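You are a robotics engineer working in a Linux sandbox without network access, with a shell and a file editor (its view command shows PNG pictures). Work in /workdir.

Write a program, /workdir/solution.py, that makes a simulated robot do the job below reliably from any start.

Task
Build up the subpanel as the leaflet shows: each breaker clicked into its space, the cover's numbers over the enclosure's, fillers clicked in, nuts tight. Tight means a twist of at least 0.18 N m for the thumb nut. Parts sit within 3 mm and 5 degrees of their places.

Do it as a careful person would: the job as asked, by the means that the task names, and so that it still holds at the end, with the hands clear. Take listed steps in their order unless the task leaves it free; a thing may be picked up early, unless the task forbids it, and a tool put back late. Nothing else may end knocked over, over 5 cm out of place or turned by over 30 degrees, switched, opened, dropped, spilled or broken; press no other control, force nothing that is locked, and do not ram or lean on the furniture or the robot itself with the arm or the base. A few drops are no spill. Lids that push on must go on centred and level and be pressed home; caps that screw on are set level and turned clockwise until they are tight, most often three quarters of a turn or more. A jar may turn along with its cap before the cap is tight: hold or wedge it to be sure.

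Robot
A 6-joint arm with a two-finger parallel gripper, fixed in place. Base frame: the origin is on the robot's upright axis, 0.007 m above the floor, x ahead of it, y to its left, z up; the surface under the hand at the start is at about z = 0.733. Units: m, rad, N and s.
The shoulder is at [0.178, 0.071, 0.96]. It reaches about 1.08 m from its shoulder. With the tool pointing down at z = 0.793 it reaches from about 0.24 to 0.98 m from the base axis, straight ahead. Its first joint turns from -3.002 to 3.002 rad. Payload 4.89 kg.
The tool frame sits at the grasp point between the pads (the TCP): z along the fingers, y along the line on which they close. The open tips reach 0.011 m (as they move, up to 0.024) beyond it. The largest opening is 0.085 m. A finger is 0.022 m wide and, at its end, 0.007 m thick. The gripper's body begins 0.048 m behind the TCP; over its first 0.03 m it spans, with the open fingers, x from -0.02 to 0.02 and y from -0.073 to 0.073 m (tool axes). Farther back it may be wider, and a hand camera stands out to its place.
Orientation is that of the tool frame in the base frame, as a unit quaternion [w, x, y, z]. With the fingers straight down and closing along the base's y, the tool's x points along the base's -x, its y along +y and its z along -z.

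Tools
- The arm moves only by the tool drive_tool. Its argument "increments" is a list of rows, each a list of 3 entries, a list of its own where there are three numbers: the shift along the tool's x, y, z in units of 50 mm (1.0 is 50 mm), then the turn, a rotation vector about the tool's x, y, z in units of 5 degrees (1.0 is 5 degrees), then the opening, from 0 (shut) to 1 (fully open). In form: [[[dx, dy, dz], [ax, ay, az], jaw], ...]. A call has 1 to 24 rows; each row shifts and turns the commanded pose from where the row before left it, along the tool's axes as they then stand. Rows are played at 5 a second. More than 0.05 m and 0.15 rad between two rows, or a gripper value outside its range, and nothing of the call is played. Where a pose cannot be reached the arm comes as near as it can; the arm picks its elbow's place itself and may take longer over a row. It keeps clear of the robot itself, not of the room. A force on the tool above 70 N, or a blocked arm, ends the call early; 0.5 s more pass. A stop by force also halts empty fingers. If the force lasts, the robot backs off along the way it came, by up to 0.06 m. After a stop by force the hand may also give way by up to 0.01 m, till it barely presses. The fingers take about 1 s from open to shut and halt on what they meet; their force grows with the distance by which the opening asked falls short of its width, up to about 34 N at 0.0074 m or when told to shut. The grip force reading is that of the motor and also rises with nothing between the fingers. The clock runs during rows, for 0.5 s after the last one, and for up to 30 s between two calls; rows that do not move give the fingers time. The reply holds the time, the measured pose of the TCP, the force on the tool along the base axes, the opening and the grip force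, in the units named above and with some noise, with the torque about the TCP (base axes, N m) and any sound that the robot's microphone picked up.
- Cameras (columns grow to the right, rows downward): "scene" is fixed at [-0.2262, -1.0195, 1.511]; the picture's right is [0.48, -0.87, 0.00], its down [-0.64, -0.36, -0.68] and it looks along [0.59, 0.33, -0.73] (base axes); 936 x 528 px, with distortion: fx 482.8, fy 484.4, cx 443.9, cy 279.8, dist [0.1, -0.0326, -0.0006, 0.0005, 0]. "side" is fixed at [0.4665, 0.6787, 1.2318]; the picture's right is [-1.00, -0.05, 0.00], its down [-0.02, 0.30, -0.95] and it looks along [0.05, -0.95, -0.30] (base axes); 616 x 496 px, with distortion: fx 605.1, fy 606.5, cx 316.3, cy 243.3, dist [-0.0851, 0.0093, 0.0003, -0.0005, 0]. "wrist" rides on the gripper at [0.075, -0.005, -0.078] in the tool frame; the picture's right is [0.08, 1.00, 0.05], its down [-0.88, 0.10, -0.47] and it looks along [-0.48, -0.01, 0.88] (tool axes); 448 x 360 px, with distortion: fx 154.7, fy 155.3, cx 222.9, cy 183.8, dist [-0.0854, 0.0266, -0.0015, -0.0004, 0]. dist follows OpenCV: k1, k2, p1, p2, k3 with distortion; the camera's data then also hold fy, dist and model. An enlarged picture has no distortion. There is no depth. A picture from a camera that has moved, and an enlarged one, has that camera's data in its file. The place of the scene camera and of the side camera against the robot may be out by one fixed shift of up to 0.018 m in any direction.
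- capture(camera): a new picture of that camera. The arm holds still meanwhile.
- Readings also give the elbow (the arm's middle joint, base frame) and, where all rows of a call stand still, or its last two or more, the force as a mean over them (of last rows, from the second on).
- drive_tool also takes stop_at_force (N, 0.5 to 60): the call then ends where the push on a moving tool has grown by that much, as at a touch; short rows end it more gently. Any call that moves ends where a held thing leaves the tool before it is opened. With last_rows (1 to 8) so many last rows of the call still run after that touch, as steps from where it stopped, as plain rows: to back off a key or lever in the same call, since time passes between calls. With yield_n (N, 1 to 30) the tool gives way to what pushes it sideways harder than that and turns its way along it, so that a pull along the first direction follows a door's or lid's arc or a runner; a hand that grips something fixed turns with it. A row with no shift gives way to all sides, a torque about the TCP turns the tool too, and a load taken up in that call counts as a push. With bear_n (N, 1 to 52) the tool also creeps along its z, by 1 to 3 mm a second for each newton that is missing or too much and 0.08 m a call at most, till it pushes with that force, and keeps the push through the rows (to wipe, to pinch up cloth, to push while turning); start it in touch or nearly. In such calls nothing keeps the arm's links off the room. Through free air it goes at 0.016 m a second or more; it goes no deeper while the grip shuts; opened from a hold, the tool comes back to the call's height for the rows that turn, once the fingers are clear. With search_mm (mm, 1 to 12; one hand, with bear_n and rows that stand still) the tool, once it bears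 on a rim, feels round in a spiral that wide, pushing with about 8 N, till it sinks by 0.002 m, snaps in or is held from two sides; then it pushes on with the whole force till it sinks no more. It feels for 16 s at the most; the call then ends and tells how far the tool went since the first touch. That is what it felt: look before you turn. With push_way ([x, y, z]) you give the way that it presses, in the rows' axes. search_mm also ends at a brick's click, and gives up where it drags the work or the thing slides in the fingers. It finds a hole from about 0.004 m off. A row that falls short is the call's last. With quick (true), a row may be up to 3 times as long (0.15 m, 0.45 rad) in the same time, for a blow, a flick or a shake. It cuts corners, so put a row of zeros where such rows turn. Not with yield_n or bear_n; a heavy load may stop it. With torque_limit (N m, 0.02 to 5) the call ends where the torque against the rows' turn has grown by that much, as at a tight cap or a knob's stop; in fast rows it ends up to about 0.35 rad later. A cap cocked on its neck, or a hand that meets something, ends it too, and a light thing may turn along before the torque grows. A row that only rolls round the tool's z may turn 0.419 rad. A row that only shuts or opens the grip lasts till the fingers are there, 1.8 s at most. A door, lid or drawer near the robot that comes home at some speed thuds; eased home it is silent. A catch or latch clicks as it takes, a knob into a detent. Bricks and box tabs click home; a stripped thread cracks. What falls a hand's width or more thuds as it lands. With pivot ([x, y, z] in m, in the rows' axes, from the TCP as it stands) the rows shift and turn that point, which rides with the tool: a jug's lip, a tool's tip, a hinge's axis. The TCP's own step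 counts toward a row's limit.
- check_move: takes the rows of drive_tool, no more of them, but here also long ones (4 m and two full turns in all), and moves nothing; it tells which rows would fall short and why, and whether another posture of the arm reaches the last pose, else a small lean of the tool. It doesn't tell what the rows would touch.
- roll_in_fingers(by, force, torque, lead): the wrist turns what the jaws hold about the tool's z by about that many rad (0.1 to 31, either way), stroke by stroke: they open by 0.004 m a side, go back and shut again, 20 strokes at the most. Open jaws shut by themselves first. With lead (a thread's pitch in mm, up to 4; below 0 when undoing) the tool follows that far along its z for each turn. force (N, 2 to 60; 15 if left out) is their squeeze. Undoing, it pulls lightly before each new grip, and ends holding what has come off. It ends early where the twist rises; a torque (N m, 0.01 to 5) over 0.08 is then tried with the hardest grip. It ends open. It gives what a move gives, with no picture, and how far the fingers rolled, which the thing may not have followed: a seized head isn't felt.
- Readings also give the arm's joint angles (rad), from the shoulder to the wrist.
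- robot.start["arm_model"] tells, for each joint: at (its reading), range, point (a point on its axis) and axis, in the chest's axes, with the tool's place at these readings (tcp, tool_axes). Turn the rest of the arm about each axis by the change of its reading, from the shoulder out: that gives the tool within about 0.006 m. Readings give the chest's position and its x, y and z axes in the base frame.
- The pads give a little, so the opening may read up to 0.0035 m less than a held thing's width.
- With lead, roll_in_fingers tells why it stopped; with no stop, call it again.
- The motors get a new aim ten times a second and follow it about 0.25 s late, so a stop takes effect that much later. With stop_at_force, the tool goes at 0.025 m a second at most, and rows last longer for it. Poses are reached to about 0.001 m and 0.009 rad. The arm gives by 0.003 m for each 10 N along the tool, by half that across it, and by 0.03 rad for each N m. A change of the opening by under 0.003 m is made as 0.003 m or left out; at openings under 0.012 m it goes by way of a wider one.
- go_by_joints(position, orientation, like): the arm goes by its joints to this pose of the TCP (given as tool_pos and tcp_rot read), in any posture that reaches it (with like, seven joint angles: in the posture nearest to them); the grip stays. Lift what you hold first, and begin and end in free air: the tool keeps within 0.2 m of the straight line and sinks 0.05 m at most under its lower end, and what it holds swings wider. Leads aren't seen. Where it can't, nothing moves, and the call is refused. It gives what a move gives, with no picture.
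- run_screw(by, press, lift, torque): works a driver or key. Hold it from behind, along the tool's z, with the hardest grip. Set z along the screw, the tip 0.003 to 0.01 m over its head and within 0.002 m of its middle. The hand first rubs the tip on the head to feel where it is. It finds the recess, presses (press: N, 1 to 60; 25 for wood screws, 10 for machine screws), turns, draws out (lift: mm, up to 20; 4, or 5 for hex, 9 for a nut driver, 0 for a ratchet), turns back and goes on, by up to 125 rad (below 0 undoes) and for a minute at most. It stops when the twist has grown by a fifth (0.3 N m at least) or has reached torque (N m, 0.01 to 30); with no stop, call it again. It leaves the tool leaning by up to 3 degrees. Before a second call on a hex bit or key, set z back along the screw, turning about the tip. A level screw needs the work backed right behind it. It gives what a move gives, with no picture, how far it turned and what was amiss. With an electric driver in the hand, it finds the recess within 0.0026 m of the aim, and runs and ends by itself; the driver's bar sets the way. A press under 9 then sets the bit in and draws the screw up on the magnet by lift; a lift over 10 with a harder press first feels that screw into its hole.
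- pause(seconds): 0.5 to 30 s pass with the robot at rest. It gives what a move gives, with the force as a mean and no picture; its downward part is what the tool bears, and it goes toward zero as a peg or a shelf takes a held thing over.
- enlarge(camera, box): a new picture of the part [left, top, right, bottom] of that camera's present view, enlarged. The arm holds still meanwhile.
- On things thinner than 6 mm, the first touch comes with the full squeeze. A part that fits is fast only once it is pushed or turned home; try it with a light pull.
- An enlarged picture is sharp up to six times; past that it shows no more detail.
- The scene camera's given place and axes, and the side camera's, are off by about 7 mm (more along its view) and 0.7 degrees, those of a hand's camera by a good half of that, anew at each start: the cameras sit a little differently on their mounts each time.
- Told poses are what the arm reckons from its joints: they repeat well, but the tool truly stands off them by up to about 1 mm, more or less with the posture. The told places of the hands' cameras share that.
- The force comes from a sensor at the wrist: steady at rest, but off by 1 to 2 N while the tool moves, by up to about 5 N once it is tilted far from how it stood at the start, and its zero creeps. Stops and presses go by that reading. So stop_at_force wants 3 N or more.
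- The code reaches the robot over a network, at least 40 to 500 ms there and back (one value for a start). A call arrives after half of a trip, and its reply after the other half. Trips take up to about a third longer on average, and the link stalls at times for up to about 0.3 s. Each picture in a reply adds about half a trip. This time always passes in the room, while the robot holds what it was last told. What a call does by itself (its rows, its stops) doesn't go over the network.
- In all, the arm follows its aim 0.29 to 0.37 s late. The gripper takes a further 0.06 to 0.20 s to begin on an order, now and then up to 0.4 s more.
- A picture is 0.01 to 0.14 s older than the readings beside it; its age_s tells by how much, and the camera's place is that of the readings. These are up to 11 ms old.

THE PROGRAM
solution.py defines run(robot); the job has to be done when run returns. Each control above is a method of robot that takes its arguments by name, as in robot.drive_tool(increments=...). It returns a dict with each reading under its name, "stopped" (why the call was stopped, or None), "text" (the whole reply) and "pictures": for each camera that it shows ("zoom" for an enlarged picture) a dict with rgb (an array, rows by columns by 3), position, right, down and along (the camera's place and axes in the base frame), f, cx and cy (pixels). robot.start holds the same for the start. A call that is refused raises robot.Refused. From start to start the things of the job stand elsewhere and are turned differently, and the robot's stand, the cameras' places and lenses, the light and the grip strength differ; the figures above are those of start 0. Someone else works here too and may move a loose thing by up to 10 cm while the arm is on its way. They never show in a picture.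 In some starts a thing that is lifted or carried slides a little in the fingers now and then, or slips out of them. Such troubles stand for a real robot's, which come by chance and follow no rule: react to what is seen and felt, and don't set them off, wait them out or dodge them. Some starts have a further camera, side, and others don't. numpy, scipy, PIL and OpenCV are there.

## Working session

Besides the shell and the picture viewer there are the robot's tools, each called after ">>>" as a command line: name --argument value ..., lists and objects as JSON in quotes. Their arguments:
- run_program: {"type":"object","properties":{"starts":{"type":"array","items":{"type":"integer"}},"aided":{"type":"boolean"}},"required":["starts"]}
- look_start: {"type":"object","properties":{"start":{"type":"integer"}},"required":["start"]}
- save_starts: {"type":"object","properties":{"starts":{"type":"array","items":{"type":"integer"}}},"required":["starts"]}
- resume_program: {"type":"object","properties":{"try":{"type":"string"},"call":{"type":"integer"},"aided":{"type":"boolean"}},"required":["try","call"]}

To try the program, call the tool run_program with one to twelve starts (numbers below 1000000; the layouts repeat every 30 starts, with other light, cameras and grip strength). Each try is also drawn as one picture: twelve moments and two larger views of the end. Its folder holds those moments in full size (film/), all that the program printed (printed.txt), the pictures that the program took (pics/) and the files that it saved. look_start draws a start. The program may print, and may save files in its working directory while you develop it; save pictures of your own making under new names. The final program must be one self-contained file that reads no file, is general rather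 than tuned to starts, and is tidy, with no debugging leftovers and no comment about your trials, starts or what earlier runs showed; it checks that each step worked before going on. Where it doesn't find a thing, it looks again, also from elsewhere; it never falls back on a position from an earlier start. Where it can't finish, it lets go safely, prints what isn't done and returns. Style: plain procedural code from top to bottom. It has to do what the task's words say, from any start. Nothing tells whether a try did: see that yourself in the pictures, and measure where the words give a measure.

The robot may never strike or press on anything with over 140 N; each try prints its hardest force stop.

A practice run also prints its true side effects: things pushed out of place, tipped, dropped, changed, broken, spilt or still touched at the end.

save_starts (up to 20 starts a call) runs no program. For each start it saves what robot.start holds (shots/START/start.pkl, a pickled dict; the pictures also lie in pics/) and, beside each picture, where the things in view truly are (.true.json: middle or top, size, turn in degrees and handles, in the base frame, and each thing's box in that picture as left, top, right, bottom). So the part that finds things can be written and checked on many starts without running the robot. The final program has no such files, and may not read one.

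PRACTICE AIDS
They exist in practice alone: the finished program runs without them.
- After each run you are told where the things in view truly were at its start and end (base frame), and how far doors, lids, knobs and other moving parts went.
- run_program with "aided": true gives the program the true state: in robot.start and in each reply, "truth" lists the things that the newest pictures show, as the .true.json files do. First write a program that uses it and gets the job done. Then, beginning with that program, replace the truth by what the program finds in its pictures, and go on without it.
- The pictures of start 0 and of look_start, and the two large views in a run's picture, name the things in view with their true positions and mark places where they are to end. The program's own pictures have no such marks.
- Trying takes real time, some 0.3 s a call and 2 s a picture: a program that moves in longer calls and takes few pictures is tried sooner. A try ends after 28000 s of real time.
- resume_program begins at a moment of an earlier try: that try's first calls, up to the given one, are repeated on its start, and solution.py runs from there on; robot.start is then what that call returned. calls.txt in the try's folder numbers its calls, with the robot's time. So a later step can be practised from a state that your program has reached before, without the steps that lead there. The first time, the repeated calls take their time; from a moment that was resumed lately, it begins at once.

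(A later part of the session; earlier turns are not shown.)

View /workdir/v/a.jpg

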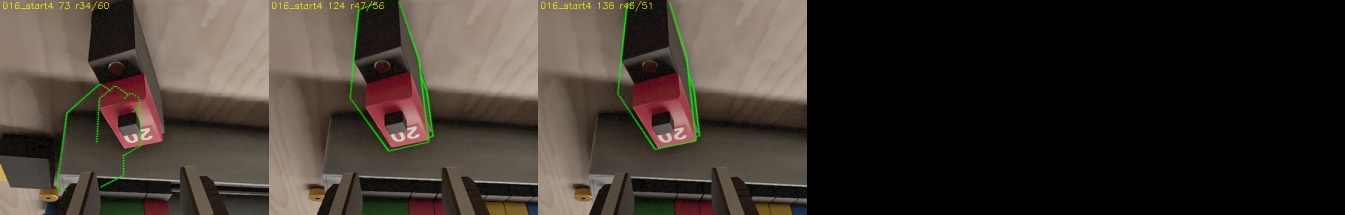

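```bash
cd /workdir; grep -n -e 'v7[0-3] ' -e 'v12[3-5] ' runs/016_start4/log.txt | grep -v -e touch -e right_way | cut -c1-130 | sed 's/  */ /g'
```

```text
84: 501 measure_held v70 c323 sh 0.93 [0.8 0.2 0.1] [-0.1 -0.4 -0. ]
85: 501 measure_panel v71 c324 enclosure sh 0.98 [589. 164.4 734.2] h-57.4 up[0. 0. 1.]
88: 519 press_home v71 c337 True 6
89: 532 measure_panel v72 c343 enclosure sh 0.92 [589. 164. 734.2] h-57.5 up[0. 0. 1.]
90: 532 do_job v72 c343 red left 14 ==========
91: 535 measure_part v73 c345 red sh 0.40 sc 0.64 [ 9.9 0. 98.5] [ -0. 175.3 0. ]
92: 535 do_job v73 c345 red left 14 ==========
206: 1136 measure_panel v123 c748 enclosure sh 0.89 [586.8 167.2 734.2] h-57.5 up[0. 0. 1.]
207: 1136 do_job v123 c748 blue left 9 ==========
208: 1141 measure_part v124 c750 red sh 0.38 sc 0.61 [10.6 -0. 99.4] [ 0. 178.2 0. ]
209: 1141 do_job v124 c750 red left 9 ==========
```

```bash
cd /workdir && ls && wc -l src/* dev/* && cat build.sh && cat src/00_head.py src/10_geom.py src/15_shapes.py
```

```text
__pycache__
build.sh
dev
pics
runs
shots
solution.py
src
start0
v
   17 src/00_head.py
   67 src/10_geom.py
   67 src/15_shapes.py
   87 src/20_arm.py
   30 src/22_grips.py
   36 src/25_colour.py
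  136 src/30_edges.py
  100 src/35_search.py
   60 src/40_move.py
   81 src/42_room.py
   52 src/45_cam.py
  152 src/50_find.py
  138 src/52_scene.py
  105 src/60_plan.py
  100 src/65_handle.py
  106 src/70_fit.py
   49 src/90_run.py
   31 dev/collect.py
   24 dev/common.py
   39 dev/mech1.py
   59 dev/mech2.py
   31 dev/mech3.py
   22 dev/mech4.py
    2 dev/stock.py
   68 dev/trace.py
 1659 total
#!/bin/bash
# build.sh [dev files...]
cd /workdir; cat src/[0-9]*.py "$@" > solution.py; python3 -m py_compile solution.py
"""Build up a subpanel: breakers, cover, fillers and thumb nuts, as its leaflet shows.

The wrist camera is calibrated on the enclosure. Each part is then found by its colours, measured by
fitting its outline, and measured again in the fingers before it is pressed or turned home.
Poses are 4 x 4 matrices in the base frame; lengths are metres unless they are marked as mm.
"""
import itertools

import cv2
import numpy as np
from numpy.linalg import inv, norm
from scipy.spatial import ConvexHull
from scipy.spatial.transform import Rotation

MM = 0.001
DEG = np.pi / 180
X, Y, Z = np.eye(3)


# ---------------------------------------------------------------- poses

def make_pose(axes, place):
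    pose = np.eye(4)
    pose[:3, :3], pose[:3, 3] = axes, place
    return pose


def shift(vector):
    return make_pose(np.eye(3), vector)


def turn(vector):
    return make_pose(cv2.Rodrigues(np.array(vector, float))[0], 0)


def nudge(step):
    """The pose for a shift (three numbers) and a rotation vector (three more)."""
    return shift(step[:3]) @ turn(step[3:6])


def slid(pose, step):
    """The pose after a level shift (two numbers) and a turn on the spot (a third)."""
    return make_pose(turn(step[2] * Z)[:3, :3] @ pose[:3, :3], pose[:3, 3] + [step[0], step[1], 0])


def apply(pose, points):
    return np.asarray(points) @ pose[:3, :3].T + pose[:3, 3]


def turn_between(first, second):
    """The rotation vector from one pose to another, in the axes of the first."""
    return Rotation.from_matrix(first[:3, :3].T @ second[:3, :3]).as_rotvec()


def heading(vector):
    return np.arctan2(vector[1], vector[0])


def level(angle):
    return np.array([np.cos(angle), np.sin(angle), 0])


def wrap(angle):
    return (angle + np.pi) % (2 * np.pi) - np.pi


def box(x, y, z):
    """A box as its lowest and highest corner; a single number is a half width."""
    return np.sort([np.array([-s, s] if np.isscalar(s) else s, float) for s in (x, y, z)]).T


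def corners(boxes):
    return np.array([corner for b in boxes for corner in itertools.product(*b.T)])


def within(points, boxes):
    """Which points lie inside one of the boxes."""
    points = np.asarray(points)[:, None]
    return ((points > boxes[:, 0]) & (points < boxes[:, 1])).all(2).any(1)


def bounds(boxes, extra=0.0):
    """The corners of one box round all of these."""
    return corners([np.array([boxes[:, 0].min(0) - extra, boxes[:, 1].max(0) + extra])])


# ---------------------------------------------------------------- the parts (mm, scaled to the size seen)

PITCH = 25.4            # from one space to the next
SPACES = 12
PAN = 8.2               # height on which the breakers seat
RIM = 62.0              # height on which the cover lies
STUD_TOP = 78.0
STUDS = [(-167, -60), (167, 60), (167, -60), (-167, 60)]
SHEET = 2.0             # the cover's thickness
LEAD = MM / (2 * np.pi)  # how far a nut goes for each radian (m)
SHOULDER, HEAD = 47.0, 65.0
POLES = {"red": 1, "blue": 1, "yellow": 1, "green": 2}
PLAN = (133.4, 44.1, 0)  # the middle of the leaflet's drawing from above
PLAN_SCALE = 0.3365
SIDES = (-1, 1)


def space_x(index):
    return (index - (SPACES - 1) / 2) * PITCH


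def half_width(colour):
    return POLES[colour] * PITCH / 2 - 0.6


def make_shapes(unit):
    """Each kind of part as boxes and upright drums (x, y, bottom, top, radius), with its origin at its foot."""
    shapes = {colour: dict(boxes=[box(half_width(colour), 36, (0, SHOULDER)),
                                  box(half_width(colour), 20, (SHOULDER, HEAD)),
                                  box(toggle, (-12.6, -4.4), (HEAD, 73))])
              for colour, toggle in (("red", 4), ("blue", 4), ("yellow", 6), ("green", 18))}
    walls = ([box(180, (77.9 * s, 80 * s), (0, RIM)) for s in SIDES]
             + [box((177.9 * s, 180 * s), 80, (0, RIM)) for s in SIDES]
             + [box((156 * s, 180 * s), 80, (RIM - 2, RIM)) for s in SIDES] + [box(180, 80, (0, 3))])
    shapes["enclosure"] = dict(boxes=walls + [box((x - 2, x + 2), (y - 2, y + 2), (RIM, STUD_TOP)) for x, y in STUDS],
                               drums=[(x, y, STUD_TOP, STUD_TOP, 2.1) for x, y in STUDS],
                               drawn=len(walls), seamless=True, folds=True)
    shapes["cover"] = dict(boxes=[box(180, (21.1 * s, 80 * s), (0, SHEET)) for s in SIDES]
                           + [box((153.6 * s, 180 * s), 80, (0, SHEET)) for s in SIDES]
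                           + [box(29.7, (53.1 * s, 58.9 * s), (SHEET, 23.7)) for s in SIDES],
                           drums=[(x, y, SHEET, SHEET, -4.3) for x, y in STUDS], seamless=True)
    shapes["leaflet"] = dict(boxes=[box(210, (0, 297), (-1, 0)), box(218, (-5, 305), (-45, 3))], drawn=1)
    shapes["camera"] = dict(boxes=[box(60, 60, (-100, 20))])
    shapes["filler"] = dict(boxes=[box(12.4, 24, (5.2, 7)), box(7.7, 3.7, (7, 19.9)), box(11.5, 20.3, (0, 5.2))],
                            seamless=True)
    shapes["nut"] = dict(boxes=[box(11, 11, (0, 14.3))], drawn=0,
                         drums=[(0, 0, 4.4, 14.3, 11.9), (0, 0, 14.3, 14.3, -3.3)])
    for kind, shape in shapes.items():
        for key in ("boxes", "drums"):
            shape[key] = np.array(shape.get(key, [])) * (MM if kind == "leaflet" else unit)
    return shapes


def stances(boxes):
    """The poses in which a part can rest on a level top, with its middle over the origin; upright comes first."""
    points, volumes = corners(boxes), (boxes[:, 1] - boxes[:, 0]).prod(1)
    middle = volumes @ boxes.mean(1) / volumes.sum()
    found = []
    for *normal, offset in np.unique(ConvexHull(points).equations.round(6), axis=0):
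        pose = make_pose(Rotation.align_vectors([-Z], [normal])[0].as_matrix(), 0) @ shift(-middle)
        lying = apply(pose, points)
        foot = lying[lying[:, 2] < lying[:, 2].min() + 0.1 * MM, :2].astype(np.float32) / MM
        if cv2.pointPolygonTest(cv2.convexHull(foot), (0, 0), True) * MM > -0.1 * lying[:, 2].min():
            found.append(shift(-lying[:, 2].min() * Z) @ pose)
    return sorted(found, key=lambda pose: -pose[2, 2])
```

```bash
cd /workdir && cat src/20_arm.py src/22_grips.py src/25_colour.py src/30_edges.py
```

```text
# ---------------------------------------------------------------- the arm and the hand

OPEN = 0.085
FINGER = 0.011          # half a finger's width


def measure_arm(start):
    """The first joint's place and the links' lengths, from the robot's own model."""
    model = start["arm_model"]
    points, axes = np.array(model["point"]), np.array(model["axis"])
    upper, fore = (norm(np.cross(points[j] - points[i], axes[1])) for i, j in ((1, 3), (3, 4)))
    return dict(base=points[0] + start["chest position"], upper=upper, fore=fore, aside=(points[5] - points[0]) @ axes[1],
                wrist=abs((points[6] - points[5]) @ axes[5]), hand=(model["tcp"] - points[5]) @ axes[6],
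                reach=upper + fore - 4 * MM, roll=model["range"][6][1] - 0.06)


def posture_of(arm, tool):
    """The base's swing, the wrist's distance and height, and the three wrist angles for a tool pose."""
    centre = tool[:3, 3] - arm["hand"] * tool[:3, 2] - arm["base"]
    swing = heading(centre) - np.arcsin(min(arm["aside"] / norm(centre[:2]), 1))
    ahead, left = level(swing), level(swing + np.pi / 2)
    pitch = np.arctan2(tool[:3, 2] @ ahead, -tool[2, 2])
    link = np.cos(pitch) * ahead + np.sin(pitch) * Z
    wrist = centre - arm["wrist"] * link
    return np.array([swing, wrist @ ahead, wrist[2], pitch, np.arcsin(np.clip(tool[:3, 2] @ left, -1, 1)),
                     np.arctan2(tool[:3, 1] @ link, -tool[:3, 0] @ link)])


def tool_at(arm, posture):
    swing, distance, height, pitch, sideways, roll = posture
    return (shift(arm["base"]) @ turn(swing * Z) @ shift([distance, arm["aside"], height]) @ turn(-pitch * Y)
            @ shift(arm["wrist"] * X) @ turn(sideways * X) @ turn(np.pi * Y) @ turn(roll * Z) @ shift(arm["hand"] * Z))


def spare_reach(arm, tool):
    """How much farther the arm could stretch; below zero where it can't take this pose."""
    posture = posture_of(arm, tool)
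    if abs(posture[5]) > arm["roll"] or posture[1] < 0.2:
        return -1.0
    return arm["reach"] - norm(posture[1:3])


def hand_pose(place, facing, lean=0.0):
    """Fingers down, with the camera looking along the heading given and the fingers leaning that way."""
    return shift(place) @ turn(facing * Z) @ turn((np.pi - lean) * Y)


def tip_reach(gap):
    """How far the fingertips stand beyond the TCP; they swing on links 57.5 mm long."""
    return np.sqrt(0.0575 ** 2 - (gap / 2 - 0.0055) ** 2) - 0.0333


def hand_boxes(gap):
    """What the hand hides from its camera."""
    half, tip = gap / 2 / MM, tip_reach(gap) / MM
    return np.array([box(12.5, (s * (half - 1), s * (half + 9)), (tip - 40, tip + 1)) for s in SIDES]
                    + [box(21, (s * (half - 1), s * (half + 33)), (-60, tip - 36)) for s in SIDES]
                    + [box(22, 76, (-80, -47))]) * MM


def hand_balls(cell, gap):
    """The hand as balls (x, y, z, radius) in the tool frame."""
    half, tip = gap / 2 / MM, tip_reach(gap) / MM
    balls = [(x, s * (half + y), tip - back, 0) for s in SIDES for x in (-11, 0, 11) for y in (0, 7.5)
             for back in (0, 6, 13, 21, 30)]
    balls += [(x, s * y, z, radius) for s in SIDES for wide, y, z, radius in (
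        (12, half + 8, tip - 44, 8), (7, half + 17, tip - 47, 8), (7, half + 25, tip - 51, 8),
        (7, half / 2 + 43, tip / 2 - 64, 9), (7, 60, -80, 11), (11, half / 2 + 10, -55, 10), (10, 0, -62, 13),
        (10, 30, -85, 17)) for x in (-wide, wide)]
    balls += [(-45, y, z, 16) for y in (-9, 9) for z in (-98, -120)] + [(0, 0, z, 42) for z in (-125, -160, -195)]
    return np.vstack([np.array(balls) * MM, np.r_[apply(cell["mount"], -0.015 * Z), 0.025]])


def arm_balls(arm, tool):
    """The wrist and the forearm as balls in the base frame."""
    swing, distance, height = posture_of(arm, tool)[:3]
    centre = tool[:3, 3] - arm["hand"] * tool[:3, 2]
    end = arm["base"] + distance * level(swing) + height * Z
    corner = end + arm["aside"] * level(swing + np.pi / 2)
    stretch = np.hypot(distance, height)
    bend = (stretch ** 2 + arm["upper"] ** 2 - arm["fore"] ** 2) / (2 * stretch * arm["upper"])
    rise = np.arctan2(height, distance) + np.arccos(np.clip(bend, -1, 1))
    elbow = arm["base"] + arm["upper"] * (np.cos(rise) * level(swing) + np.sin(rise) * Z)
    places = [centre, (centre + corner) / 2, corner, (corner + end) / 2, *np.linspace(end, elbow, 7)]
    return np.c_[places, [0.062, 0.048] * 2 + [0.062] + [0.052] * 5 + [0.08]]


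def make_grips(unit):
    """For each part, the ways to hold it: the tool's pose in its frame, the width, and whether it can be fitted so."""
    steep, aslant, around = (0, 8, -8, 16, -16), (0, 15, -15, 30, -30, 45, -45), range(-180, 180, 15)
    # Each row: the closing axis, the width, the fingertips' place, its shift with the lean, the depth, the leans.
    table = {colour: [(Y, 40, (0, 0, SHOULDER + 2), (14, 0, 12), 0, steep),
                      *[(Y, 72, (0, 0, 26), (0, 0, 0), depth, around) for depth in (6, 0)],
                      (Y, 40, (0, 0, SHOULDER + 2), (0, 0, 12), 0, range(-90, 91, 15)),
                      (X, 2 * half_width(colour), (0, 0, 26), (0, 0, 0), 0, around),
                      *[(Z, HEAD, (0, y, HEAD / 2), (0, 0, 0), 0, around) for y in (10, 20)]] for colour in POLES}
    table["cover"] = [(axis, width, (0, 56 * side, SHEET + 2), (0, 0, 12), 0, leans)
                      for axis, width, leans in ((Y, 5.8, steep), (Y, 5.8, aslant), (X, 59.4, aslant)) for side in SIDES]
    table["filler"] = [(Y, 7.4, (0, 0, 9), (0, 0, 12), 0, steep), (Y, 7.4, (0, 0, 9), (0, 0, 12), 0, aslant),
                       (X, 15.4, (0, 0, 9), (0, 0, 12), 0, aslant), (Y, 48, (0, 0, 5), (0, 0, 0), 0, around)]
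    table["nut"] = [(Y, 24.7, (0, 0, 5), (0, 0, 0), 0, steep[:1]), (Y, 24.7, (0, 0, 2.5), (0, 0, 12), 0, aslant),
                    (Y, 24.7, (0, 0, 7), (0, 0, 0), -3, around)]
    grips = {kind: [] for kind in table}
    for kind, rows in table.items():
        alike = {"filler": 2, "nut": 12}.get(kind, 1)
        for axis, width, place, offset, depth, leans in rows:
            down = -X if axis is Z else -Z
            for lean, side, k in itertools.product(leans, SIDES, range(alike)):
                tips = shift((place + abs(np.sin(lean * DEG)) * np.array(offset)) * unit) @ turn(lean * DEG * axis)
                hand = make_pose(np.c_[np.cross(side * axis, down), side * axis, down], 0)
                if side == 1 or alike == 1:
                    grips[kind].append(dict(pose=tips @ hand @ shift((depth * unit - tip_reach(width * unit)) * Z),
                                            spin=turn(2 * np.pi * k / alike * Z), width=width * unit,
                                            final=set(leans) <= set(steep)))
    return grips


# ---------------------------------------------------------------- telling colours apart

TINTS = ["wood", "grey", "pale", "dark", "print", "red", "blue", "yellow", "green"]
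HUES = {"red": 36, "yellow": 89, "green": 168, "blue": -112}


def tint_of(colours):
    """Brightness and two colour differences, all as logarithms, so that shade hardly changes the last two."""
    red, green, blue = np.moveaxis(np.log(colours + 0.03), -1, 0)
    return np.stack([np.maximum(red, np.maximum(green, blue)), red - green, (red + green - 2 * blue) / 3 ** 0.5], -1)


def ramp(values, zero, one):
    return np.clip((values - zero) / (one - zero), 0, 1)


def sort_tints(view, wood, grey):
    """Give a view maps, from 0 to 1, of how much each pixel looks like each of the tints."""
    light, first, second = np.moveaxis(tint_of(view["colours"]) - [wood[0], *grey[1:]], -1, 0)
    warm = wood[1:] - grey[1:]
    strength, hue = np.hypot(first, second), np.arctan2(second, first)
    vivid = ramp(strength - norm(warm) * np.interp(light, (-1.2, -0.3, 0.1, 0.45, 0.6), (2.2, 1.75, 1.45, 0.9, 0.4)), 0, 0.15)
    plain = ramp(np.hypot(first - 0.1 * warm[0], second - 0.1 * warm[1]) / norm(warm)
                 / np.interp(light, (-1.3, -0.9, -0.6, 0, 0.4), (3.2, 2, 1.4, 1, 0.75)), 0.65, 0.35)
    maps = {name: ramp(abs(wrap(hue - HUES[name] * DEG)), wide * DEG, 0.6 * wide * DEG) * strong * ramp(light, -1.9, -1.4)
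            for name, wide, strong in (("red", 28, vivid), ("yellow", 28, vivid),
                                       ("green", 50, ramp(strength, 0.18, 0.28)), ("blue", 45, ramp(strength, 0.2, 0.32)))}
    maps["wood"] = ramp(abs(wrap(hue - heading(warm))), 45 * DEG, 25 * DEG) * (1 - plain) * (1 - vivid) * ramp(light, -1.9, -1.4)
    maps["dark"] = np.maximum(plain * ramp(light, 0.3, -0.3), ramp(light, -1.4, -1.9)) * (1 - maps["green"]) * (1 - maps["blue"])
    maps["grey"] = np.maximum(plain, maps["dark"])
    maps["pale"] = plain * ramp(light, -0.5, 0)
    maps["print"] = (ramp(cv2.blur(abs(light - cv2.blur(light, (7, 7))), (7, 7)), 0.02, 0.06)
                     * ramp(cv2.blur(maps["pale"], (15, 15)), 0.1, 0.4))
    view["tints"] = np.stack([maps[name] for name in TINTS]).astype(np.float32)


# ---------------------------------------------------------------- fitting outlines to pictures

def project(view, points):
    seen = (points - view["pose"][:3, 3]) @ view["pose"][:3, :3]
    return view["f"] * seen[..., :2] / np.maximum(seen[..., 2:], 1e-4) + view["centre"]


def on_level(view, pixels, height):
    """Where the rays through these pixels meet a level plane."""
    flat = (np.asarray(pixels, float) - view["centre"]) / view["f"]
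    rays = np.concatenate([flat, np.ones_like(flat[..., :1])], -1) @ view["pose"][:3, :3].T
    eye = view["pose"][:3, 3]
    return eye + rays * (height - eye[2]) / np.minimum(rays[..., 2:], -1e-3)


def sample(image, pixels):
    """Image values at a two-dimensional array of pixel places."""
    return cv2.remap(image, np.clip(pixels, -9, 9999).astype(np.float32), None, cv2.INTER_LINEAR,
                     borderMode=cv2.BORDER_REPLICATE)


def crossing(starts, ways, solid):
    """After how much of their ways lines enter a box, and after how much they leave it."""
    first, second = (solid[:, None] - starts) / np.where(abs(ways) < 1e-9, 1e-9, ways)
    return np.minimum(first, second).max(1), np.maximum(first, second).min(1)


def behind(points, eye, boxes):
    """Which points have one of the boxes between themselves and the eye."""
    found = np.zeros(len(points), bool)
    for solid in boxes:
        enter, leave = crossing(points, eye - points, solid)
        found |= (enter < leave) & (leave > 0) & (enter < 1)
    return found


def in_sight(view, points, border=4):
    """Which points are in the picture and not behind the hand or another known thing."""
    pixels = project(view, points)
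    found = ((pixels > border) & (pixels < np.array(view["tone"].shape[1::-1]) - 1 - border)).all(1)
    for pose, boxes in view["screens"]:
        back = inv(pose)
        found[found] = ~behind(apply(back, points[found]), apply(back, view["pose"][:3, 3]), boxes)
    return found


def outline(shape, eye, spacing):
    """Points on a shape's edges as an eye sees them, with the ways along and out, and whether each is a fold."""
    boxes, pieces = shape["boxes"][:shape.get("drawn")], []
    for solid, along, first, second in itertools.product(boxes, range(3), (0, 1), (0, 1)):
        across = [(along + 1) % 3, (along + 2) % 3]
        start = solid[0].copy()
        start[across] = solid[[first, second], across]
        faces = np.eye(3)[across] * [[SIDES[first]], [SIDES[second]]]
        facing = faces @ (eye - start) > 0
        fold = facing.all() and faces[:, 2].max() > 0 and shape.get("folds", False)
        length = solid[1, along] - solid[0, along]
        count = int(length / spacing)
        if count < 1 or not (fold or facing.sum() == 1):
            continue
        own, other = faces[np.argsort(-faces[:, 2] if fold else ~facing)]
        points = start + np.outer((np.arange(count) + 0.5) / count * length, np.eye(3)[along])
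        if shape.get("seamless"):
            for way in (other - own, own - other):
                points = points[~within(points + 0.2 * MM * way, boxes)]
        pieces.append(np.hstack([points, np.tile(np.r_[np.eye(3)[along], other, own, fold], (len(points), 1))]))
    for x, y, low, high, radius in shape["drums"]:
        angles = np.linspace(0, 2 * np.pi, max(12, int(2 * np.pi * abs(radius) / spacing)), endpoint=False)
        out = np.c_[np.cos(angles), np.sin(angles), 0 * angles]
        points = [x, y, 0] + radius * out
        points[:, 2] = np.where((((eye - points) * out).sum(1) > 0) == (eye[2] > low), low, high)
        pieces.append(np.c_[points, np.cross(Z, out), out, 0 * out + Z, 0 * angles])
    found = np.vstack(pieces)
    found = found[~behind(found[:, :3] + 0.3 * MM * (found[:, 6:9] + found[:, 9:12]), eye, boxes)]
    return found[:, :3], found[:, 3:6], found[:, 6:9], found[:, 12] > 0


def match_edges(view, shape, pose, reach):
    """For points along the expected outline, the likeliest edge within reach (m) across it."""
    eye = apply(inv(pose), view["pose"][:3, 3])
    pixel = max(norm(eye), 0.08) / view["f"]
    found = outline(shape, eye, max(4 * pixel, 1 * MM))
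    seen = in_sight(view, apply(pose, found[0]))
    points, ways, outs, folds = (values[seen] for values in found)
    if not len(points):
        return dict(points=points, normals=np.zeros((0, 2)), places=np.zeros(0), weights=np.zeros(0), slack=np.zeros(0))
    pixels, ahead, beside = (project(view, apply(pose, points + 0.1 * MM * way)) for way in (0, ways, outs))
    along = (ahead - pixels) / (norm(ahead - pixels, axis=1, keepdims=True) + 1e-12)
    normals = along[:, ::-1] * [1, -1]
    normals[((beside - pixels) * normals).sum(1) < 0] *= -1
    span = np.ceil(2 * max(reach / pixel, 2.0))
    steps = np.arange(-span - 3, span + 4) / 2
    lines = pixels[:, None] + steps[:, None] * normals[:, None]
    tone, wood = (sum(sample(image, lines + side * along[:, None]) for side in (-2, -1, 0, 1, 2)) / 5
                  for image in (view["tone"], view["tints"][0]))
    change = tone[:, 4:] - tone[:, :-4]
    slope = norm(change, axis=2)
    inner, steps = slope[:, 1:-1], steps[3:-3]
    fitting = np.where(folds[:, None], change.sum(2) < 0, 0.25 + np.maximum(wood[:, 4:] - wood[:, :-4], 0))[:, 1:-1]
    merit = (inner >= slope[:, :-2]) * (inner > slope[:, 2:]) * fitting * np.sqrt(np.maximum(inner - 0.015, 0))
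    best = (merit * (1 - 0.5 * (steps / steps[-1]) ** 2)).argmax(1)
    rows = np.arange(len(best))
    before, top, after = (slope[rows, best + k] for k in range(3))
    fine = np.clip(0.25 * (before - after) / np.minimum(before - 2 * top + after, -1e-6), -0.5, 0.5)
    return dict(points=points, normals=normals, places=(pixels * normals).sum(1) + steps[best] + fine,
                weights=ramp(top, 0.02, 0.1) * (merit[rows, best] > 0), slack=np.full(len(best), max(0.4 * reach / pixel, 0.5)))


def fit_edges(arrange, spreads, reaches):
    """Adjust some numbers until outlines lie on the pictures' edges.

    arrange(numbers) gives a list of (view, shape, pose); spreads say how far from zero each number is
    likely to be. Returns the numbers and the share of the visible outline that lies on an edge.
    """
    spreads = np.array(spreads, float)
    numbers = np.zeros(len(spreads))

    def misses(trial):
        return np.concatenate([(project(view, apply(pose, m["points"])) * m["normals"]).sum(1) - m["places"]
                               for (view, _, pose), m in zip(arrange(trial * spreads), matches)])

    for reach in reaches:
        matches = [match_edges(*item, reach * MM) for item in arrange(numbers * spreads)]
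        weights, slack = (np.concatenate([m[key] for m in matches]) for key in ("weights", "slack"))
        if weights.sum() < 6:
            return numbers * spreads, 0.0
        miss = misses(numbers)
        slopes = np.array([misses(numbers + 1e-3 * unit) - miss for unit in np.eye(len(numbers))]).T / 1e-3
        step = np.zeros(len(numbers))
        for _ in range(8):
            trust = weights * (slack / (slack ** 2 + (miss + slopes @ step) ** 2)) ** 2
            step = -np.linalg.solve(slopes.T * trust @ slopes + np.eye(len(numbers)), slopes.T @ (trust * miss) + numbers)
        numbers = numbers + step
    return numbers * spreads, float(np.mean((abs(misses(numbers)) < 1.5) & (weights > 0.15)))
```

```bash
cd /workdir && cat src/35_search.py src/40_move.py src/42_room.py src/45_cam.py
```

```text
# ---------------------------------------------------------------- searching for a pose by colours

def make_marks(unit):
    """For each kind of thing, groups of points on and around it, each with the tint that it has or lacks."""
    def flat(x, y, z):
        return box(x, y, (z, z))

    def ring(x, y, z, width):
        return ([flat((s * x, s * (x + width)), y, z) for s in SIDES] + [flat(x, (s * y, s * (y + width)), z) for s in SIDES])

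    groups = {colour: [(colour, [box(half_width(colour), 20, (SHOULDER, HEAD))]),
                       *[("dark", [box(half_width(colour), (0, 36 * s), (0, SHOULDER))]) for s in SIDES]] for colour in POLES}
    groups["enclosure"] = [("grey", [flat(178, 78, RIM)]), ("not pale", [flat(145, 70, RIM)]),
                           ("dark", [flat(145, (25 * s, 70 * s), RIM) for s in SIDES]),
                           *[("pale", [flat((158 * s, 178 * s), 76, RIM)]) for s in SIDES],
                           ("not grey", ring(184, 84, RIM, 25))]
    groups["cover"] = [("pale", ring(156, 24, SHEET, 22) + [flat((34 * s, 178 * s), (46 * t, 78 * t), SHEET)
                                                             for s in SIDES for t in SIDES]),
                       ("not pale", [flat(150, 19, SHEET)]), ("not pale", ring(183, 83, SHEET, 20)),
                       ("dark", [box(28, (54 * s, 58 * s), (SHEET, 23)) for s in SIDES]),
                       ("print", [flat((-128, -62), (42, 62), SHEET)])]
    groups["leaflet"] = [*[("pale", [flat((100 * s, 208 * s), (2, 130), 0)]) for s in SIDES], ("grey", [flat(208, (2, 295), 0)]),
                         *[("not pale", [flat((214 * s, 240 * s), (-20, 90), 0)]) for s in SIDES],
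                         ("wood", [flat(205, (-30, -4), 0)]),
                         ("print", [flat((x - 45, x + 45), (34, 54), 0) for x in (-134, 0, PLAN[0])])]
    groups["filler"] = [("pale", [box(11.5, 23, (4, 7)), box(7, 3, (7, 19))]), ("wood", ring(16, 27, 5, 10))]
    groups["nut"] = [("yellow", [box(8.3, 8.3, (5, 14))] + ring(7, 7, 14, 3)), ("wood", ring(15, 15, 10, 7))]
    groups["toggle"] = [("dark", [box(3, (-12, -5), (HEAD + 2, 72.5))]), ("not dark", [box(3, (5, 12), (HEAD + 2, 72.5))])]
    stabs = [[box((space_x(k) - 0.3, space_x(k) + 0.3), (18 * s, 28 * s), (11, 18)) for k in range(SPACES)] for s in SIDES]
    groups["stabs"] = [("not red", stabs[0]), ("red", stabs[1])]
    dice, marks, shapes = np.random.default_rng(0), {}, make_shapes(1)
    for kind, listed in groups.items():
        rows, size = [], MM if kind == "leaflet" else unit
        for index, (tint, boxes) in enumerate(listed):
            faces = [(b, axis, side) for b in boxes for axis in range(3) for side in (0, 1) if side or b[0, 2] < b[1, 2]]
            areas = np.array([np.delete(b[1] - b[0], axis).prod() for b, axis, _ in faces])
            for k in np.searchsorted(areas.cumsum() / areas.sum(), (np.arange(64) + 0.5) / 64):
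                b, axis, side = faces[k]
                point, normal = dice.uniform(*b), np.eye(3)[axis] * SIDES[side]
                point[axis] = b[side, axis]
                if kind not in POLES or not within([point + normal], shapes[kind]["boxes"])[0]:
                    rows.append([*point * size, *normal, TINTS.index(tint.split()[-1]), "not" in tint, index])
        marks[kind] = np.array(rows, np.float32)
    return marks


def likeness(views, marks, poses):
    """For each pose, how well all groups of marks match the pictures, from 0 to 1."""
    tints, lacking, member = marks[:, 6].astype(int), marks[:, 7], np.eye(int(marks[-1, 8]) + 1)[marks[:, 8].astype(int)]
    hits, seen = 0.0, 0.0
    for view in views:
        relative = (inv(view["pose"]) @ poses).astype(np.float32)
        x, y, z = (relative[:, k, :3] @ marks[:, :3].T + relative[:, k, 3:] for k in range(3))
        nx, ny, nz = (relative[:, k, :3] @ marks[:, 3:6].T for k in range(3))
        height, width = view["depth"].shape
        columns, rows = (np.clip(view["f"] * value / np.maximum(z, 1e-3) + (middle + 0.5), 0, size - 1).astype(np.int32)
                         for value, middle, size in zip((x, y), view["centre"].tolist(), (width, height)))
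        weights = np.maximum(-(x * nx + y * ny + z * nz), 0) / np.sqrt(x * x + y * y + z * z) * (z < view["depth"][rows, columns])
        hits = hits + (abs(view["tints"][tints, rows, columns] - lacking) * weights) @ member
        seen = seen + weights @ member
    doubt = 0.04 * min(len(views), 6) * member.sum(0)
    return np.exp(np.log((hits + 0.2 * doubt) / (seen + doubt)).mean(1))


def search(views, marks, poses, spreads, pivot=0 * Z):
    """The best pose near the best of these, and its likeness; spreads are of the place, the turn and the size."""
    dice, count = np.random.default_rng(0), 768
    if len(poses) > count:
        rough = [likeness(views, marks[::4], chunk) for chunk in np.array_split(poses, len(poses) // 2000 + 1)]
        poses = poses[np.argsort(-np.concatenate(rough))[:count]]
    scores = likeness(views, marks, poses)
    for k, kept in enumerate((96, 48, 24, 12, 6, 3, 2, 1)):
        best = np.argsort(-scores)[:kept]
        children = min(count // len(best), 100)
        steps = dice.normal(size=(len(best) * children, 7)) * spreads * 0.75 ** k
        steps[::children] = 0
        poses = np.repeat(poses[best], children, axis=0)
        middles = poses[:, :3, :3] @ pivot + poses[:, :3, 3] + steps[:, :3]
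        poses[:, :3, :3] = Rotation.from_rotvec(steps[:, 3:6]).as_matrix() @ poses[:, :3, :3] * (1 + steps[:, 6:, None])
        poses[:, :3, 3] = middles - poses[:, :3, :3] @ pivot
        scores = likeness(views, marks, poses).reshape(len(best), children)
        poses, scores = poses[np.arange(len(best)) * children + scores.argmax(1)], scores.max(1)
    return poses[0], scores[0]


def spread_out(places, headings, stances=(np.eye(4),)):
    """All poses at these places with these headings and stances."""
    turned = np.array([turn(angle * Z) @ stance for angle in headings for stance in stances])
    poses = np.tile(turned, (len(places), 1, 1))
    poses[:, :3, 3] += np.repeat(places, len(turned), axis=0)
    return poses


def grid(middle, radius, step):
    """Level places round a middle, the nearest first."""
    line = np.arange(-(radius // step), radius // step + 1) * step
    offsets = np.array(sorted(itertools.product(line, line, [0]), key=norm))
    return middle + offsets[norm(offsets, axis=1) <= radius]


# ---------------------------------------------------------------- moving

def take_reading(cell, reply):
    w, x, y, z = reply["tcp_rot"]
    cell["tool"] = make_pose(Rotation.from_quat([x, y, z, w]).as_matrix(), reply["tool_pos"])
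    cell["reading"] = reply
    cell["clicked"] |= any(word in str(reply.get("heard")) for word in ("snap", "click"))
    return reply


def drive(cell, poses, step=0.045, swing=0.14, **options):
    """Drive the commanded pose through these poses in straight lines, and return the last reply."""
    rows, before = [], cell["aim"]
    for pose in poses:
        way, twist = pose[:3, 3] - before[:3, 3], turn_between(before, pose)
        count = int(max(1, np.ceil(norm(way) / step), np.ceil(norm(twist) / swing)))
        for k in range(count):
            axes = (before @ turn(twist * k / count))[:3, :3]
            rows.append([(way @ axes / count / 0.05).tolist(), (twist / count / (5 * DEG)).tolist(), cell["gap"] / OPEN])
        before = pose
    for first in range(0, len(rows), 24):
        reply = take_reading(cell, cell["robot"].drive_tool(increments=rows[first:first + 24], **options))
        if reply["stopped"]:
            break
    cell["aim"] = cell["tool"] if reply["stopped"] or "bear_n" in options else before
    return reply


def set_gap(cell, gap):
    cell["gap"] = float(np.clip(gap, 0, OPEN))
    return drive(cell, [cell["aim"]])


def swing_path(arm, first, last):
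    """Tool poses on the way from one to another, all in reach and within the wrist's range."""
    begin, end = posture_of(arm, first), posture_of(arm, last)
    shares = np.linspace(0, 1, 9)
    rough = [tool_at(arm, begin + share * (end - begin)) for share in shares]
    count = max(max(norm(b[:3, 3] - a[:3, 3]) / 0.041, norm(turn_between(a, b)) / 0.135) for a, b in zip(rough, rough[1:]))
    path = []
    for share in np.linspace(0, 1, int(8 * count) + 2)[1:]:
        posture = begin + share * (end - begin)
        posture[2] += (1 - share) * first[2, 3] + share * last[2, 3] - tool_at(arm, posture)[2, 3]
        posture[1] = min(posture[1], np.sqrt(arm["reach"] ** 2 - posture[2] ** 2))
        path.append(tool_at(arm, posture))
    return path


def settle(cell, pose):
    """Go straight to a pose in free air, and correct what the readings show to be left."""
    reply = drive(cell, [pose])
    for _ in range(2):
        miss = pose[:3, 3] - cell["tool"][:3, 3]
        if reply["stopped"] or abs(miss).max() < 0.65 * MM:
            break
        cell["aim"] = shift(-miss * (abs(miss) > 0.55 * MM)) @ pose
        reply = drive(cell, [pose])
    return reply


# ---------------------------------------------------------------- keeping clear of things

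MARGIN = 1.5 * MM
HOVER = 0.105           # above the table: clear of everything but the leaflet


def solids_of(cell, things):
    return [(thing["pose"], cell["shapes"][thing["kind"]]["boxes"]) for thing in things]


def others(cell, thing):
    return [other for other in cell["things"] if other is not thing]


def obstacles(cell, things, measured=None):
    """The boxes of these things as frames and half sizes; those of roughly known things are padded."""
    frames, halves = [], []
    for thing in things:
        for solid in cell["shapes"][thing["kind"]]["boxes"]:
            frames.append(inv(thing["pose"] @ shift(solid.mean(0)))[:3])
            halves.append(np.ptp(solid, axis=0) / 2 + (0 if thing is measured or thing.get("fitted") else 3 * MM))
    return np.vstack(frames), np.concatenate(halves)


def clearance(room, balls):
    frames, halves = room
    beyond = np.maximum(abs(balls[:, :3] @ frames[:, :3].T + frames[:, 3]) - halves, 0) ** 2
    return (np.sqrt((beyond[:, 0::3] + beyond[:, 1::3] + beyond[:, 2::3]).min(1)) - balls[:, 3]).min()


def lattice(boxes, pose):
    """Boxes as balls of no size."""
    points = np.vstack([np.stack(np.meshgrid(*[np.linspace(low, high, int((high - low) / 0.02) + 2) for low, high in solid.T]),
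                                 -1).reshape(-1, 3) for solid in boxes])
    return np.c_[apply(pose, points), np.zeros(len(points))]


def balls_at(cell, tool, hand):
    return np.vstack([np.c_[apply(tool, hand[:, :3]), hand[:, 3]], arm_balls(cell["arm"], tool)])


def is_free(cell, room, tools, hand):
    """Whether the arm reaches all these poses with the hand's balls clear of the things and the table."""
    if any(spare_reach(cell["arm"], tool) < -1e-6 for tool in tools):
        return False
    return all((balls[:, 2] - balls[:, 3]).min() - cell["table"] > MARGIN and clearance(room, balls) > MARGIN
               for balls in (balls_at(cell, tool, hand) for tool in tools))


def within_reach(arm, tool):
    """The pose, drawn in toward the robot and rolled back as far as needed."""
    posture = posture_of(arm, tool)
    posture[1] = np.clip(posture[1], 0.21, np.sqrt(arm["reach"] ** 2 - posture[2] ** 2))
    posture[5] = np.clip(posture[5], 1e-3 - arm["roll"], arm["roll"] - 1e-3)
    return tool_at(arm, posture)


def travel(cell, goal):
    """Take the hand, and what it holds, to a pose by the lowest way that is clear."""
    arm, held, room = cell["arm"], cell["held"], obstacles(cell, cell["things"])
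    hand = hand_balls(cell, max(cell["gap"], cell["reading"]["finger_gap"]))
    if held:
        hand = np.vstack([hand, lattice(cell["shapes"][held["kind"]]["boxes"], held["in hand"])])
    nearby = norm(goal[:2, 3] - cell["aim"][:2, 3]) < 0.1
    for height in (0.03, 0.06, HOVER, 0.14, 0.2, 0.26, 0.32)[0 if nearby else 2:]:
        stops = [cell["aim"], goal]
        for pose in stops[:]:
            lowest = (apply(pose, hand[:, :3])[:, 2] - hand[:, 3]).min()
            stops.insert(-1, within_reach(arm, shift(max(cell["table"] + height - lowest, 0) * Z) @ pose))
        path = [pose for first, last in zip(stops, stops[1:]) if abs(last - first).max() > 1e-4
                for pose in swing_path(arm, first, last)]
        if is_free(cell, room, path, hand):
            break
    else:
        raise RuntimeError("there is no clear way for the hand")
    stopped = path and drive(cell, path)["stopped"]
    if stopped or norm(goal[:3, 3] - cell["tool"][:3, 3]) > 0.01:
        cell["aim"] = cell["tool"]
        raise RuntimeError(f"the hand did not arrive ({stopped})")


# ---------------------------------------------------------------- taking pictures

def camera_pose(picture):
    axes = np.c_[picture["right"], picture["down"], picture["along"]]
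    return make_pose(Rotation.from_matrix(axes).as_matrix(), picture["position"])


def look(cell, points):
    """A wrist picture, enlarged to the part of the view in which these points lie."""
    lens = cell["robot"].start["pictures"]["wrist"]
    size = np.array(lens["rgb"].shape[1::-1])
    seen = apply(inv(cell["tool"] @ cell["mount"]), points)
    flat = np.clip(seen[:, :2] / np.maximum(seen[:, 2:], 1e-3), -1.6, 1.6)
    square = np.minimum((flat ** 2).sum(1, keepdims=True), 2)
    k1, k2 = lens.get("dist", (0, 0))[:2]
    pixels = np.clip(lens["f"] * flat * (1 + k1 * square + k2 * square ** 2) + [lens["cx"], lens["cy"]], 0, size)
    half = size / 2 * np.clip((np.ptp(pixels, axis=0) / size).max(), 1 / 6, 1)
    middle = np.clip((pixels.min(0) + pixels.max(0)) / 2, half, size - half)
    area = np.r_[middle - half, middle + half].round().astype(int).tolist()
    picture = cell["robot"].enlarge(camera="wrist", box=area)["pictures"]["zoom"]
    return make_view(cell, picture)


def make_view(cell, picture):
    told = camera_pose(picture)
    colours = cv2.GaussianBlur(picture["rgb"].astype(np.float32) / 255, (0, 0), 0.7)
    view = dict(told=told, pose=told @ cell["correction"], tool=cell["tool"], colours=colours, tone=colours ** 0.7,
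                f=float(picture["f"]), centre=np.array([picture["cx"], picture["cy"]]) - 0.5, screens=[],
                depth=np.pad(np.full(np.array(colours.shape[:2]) - 2, 9, np.float32), 1, constant_values=-9))
    if "wood" in cell:
        sort_tints(view, cell["wood"], cell["grey"])
    return screened(view, [(cell["tool"], hand_boxes(cell["reading"]["finger_gap"]))])


def screened(view, solids, allowance=0.0):
    """The view without what lies behind these solids, each a pose and its boxes, or just in front of them."""
    depth, screens = view["depth"].copy(), list(view["screens"])
    for pose, boxes in solids:
        camera, shown = inv(pose) @ view["pose"], []
        for solid in boxes:
            padded, mask = solid + [[-2 * MM], [2 * MM]], np.zeros(depth.shape, np.uint8)
            pixels = np.clip(project(view, apply(pose, corners([padded]))), -30000, 30000)
            rows, columns = cv2.fillConvexPoly(mask, cv2.convexHull(pixels.round().astype(np.int32)), 1).nonzero()
            rays = np.c_[(np.c_[columns, rows] - view["centre"]) / view["f"], np.ones(len(rows))] @ camera[:3, :3].T
            enter, leave = crossing(camera[:3, 3], rays, padded)
            hit = (enter < leave) & (enter > 0)
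            depth[rows[hit], columns[hit]] = np.minimum(depth[rows[hit], columns[hit]], enter[hit] - allowance)
            shown.append(hit.any())
        screens += [(pose, boxes[shown])] * any(shown)
    return {**view, "depth": depth, "screens": screens}
```

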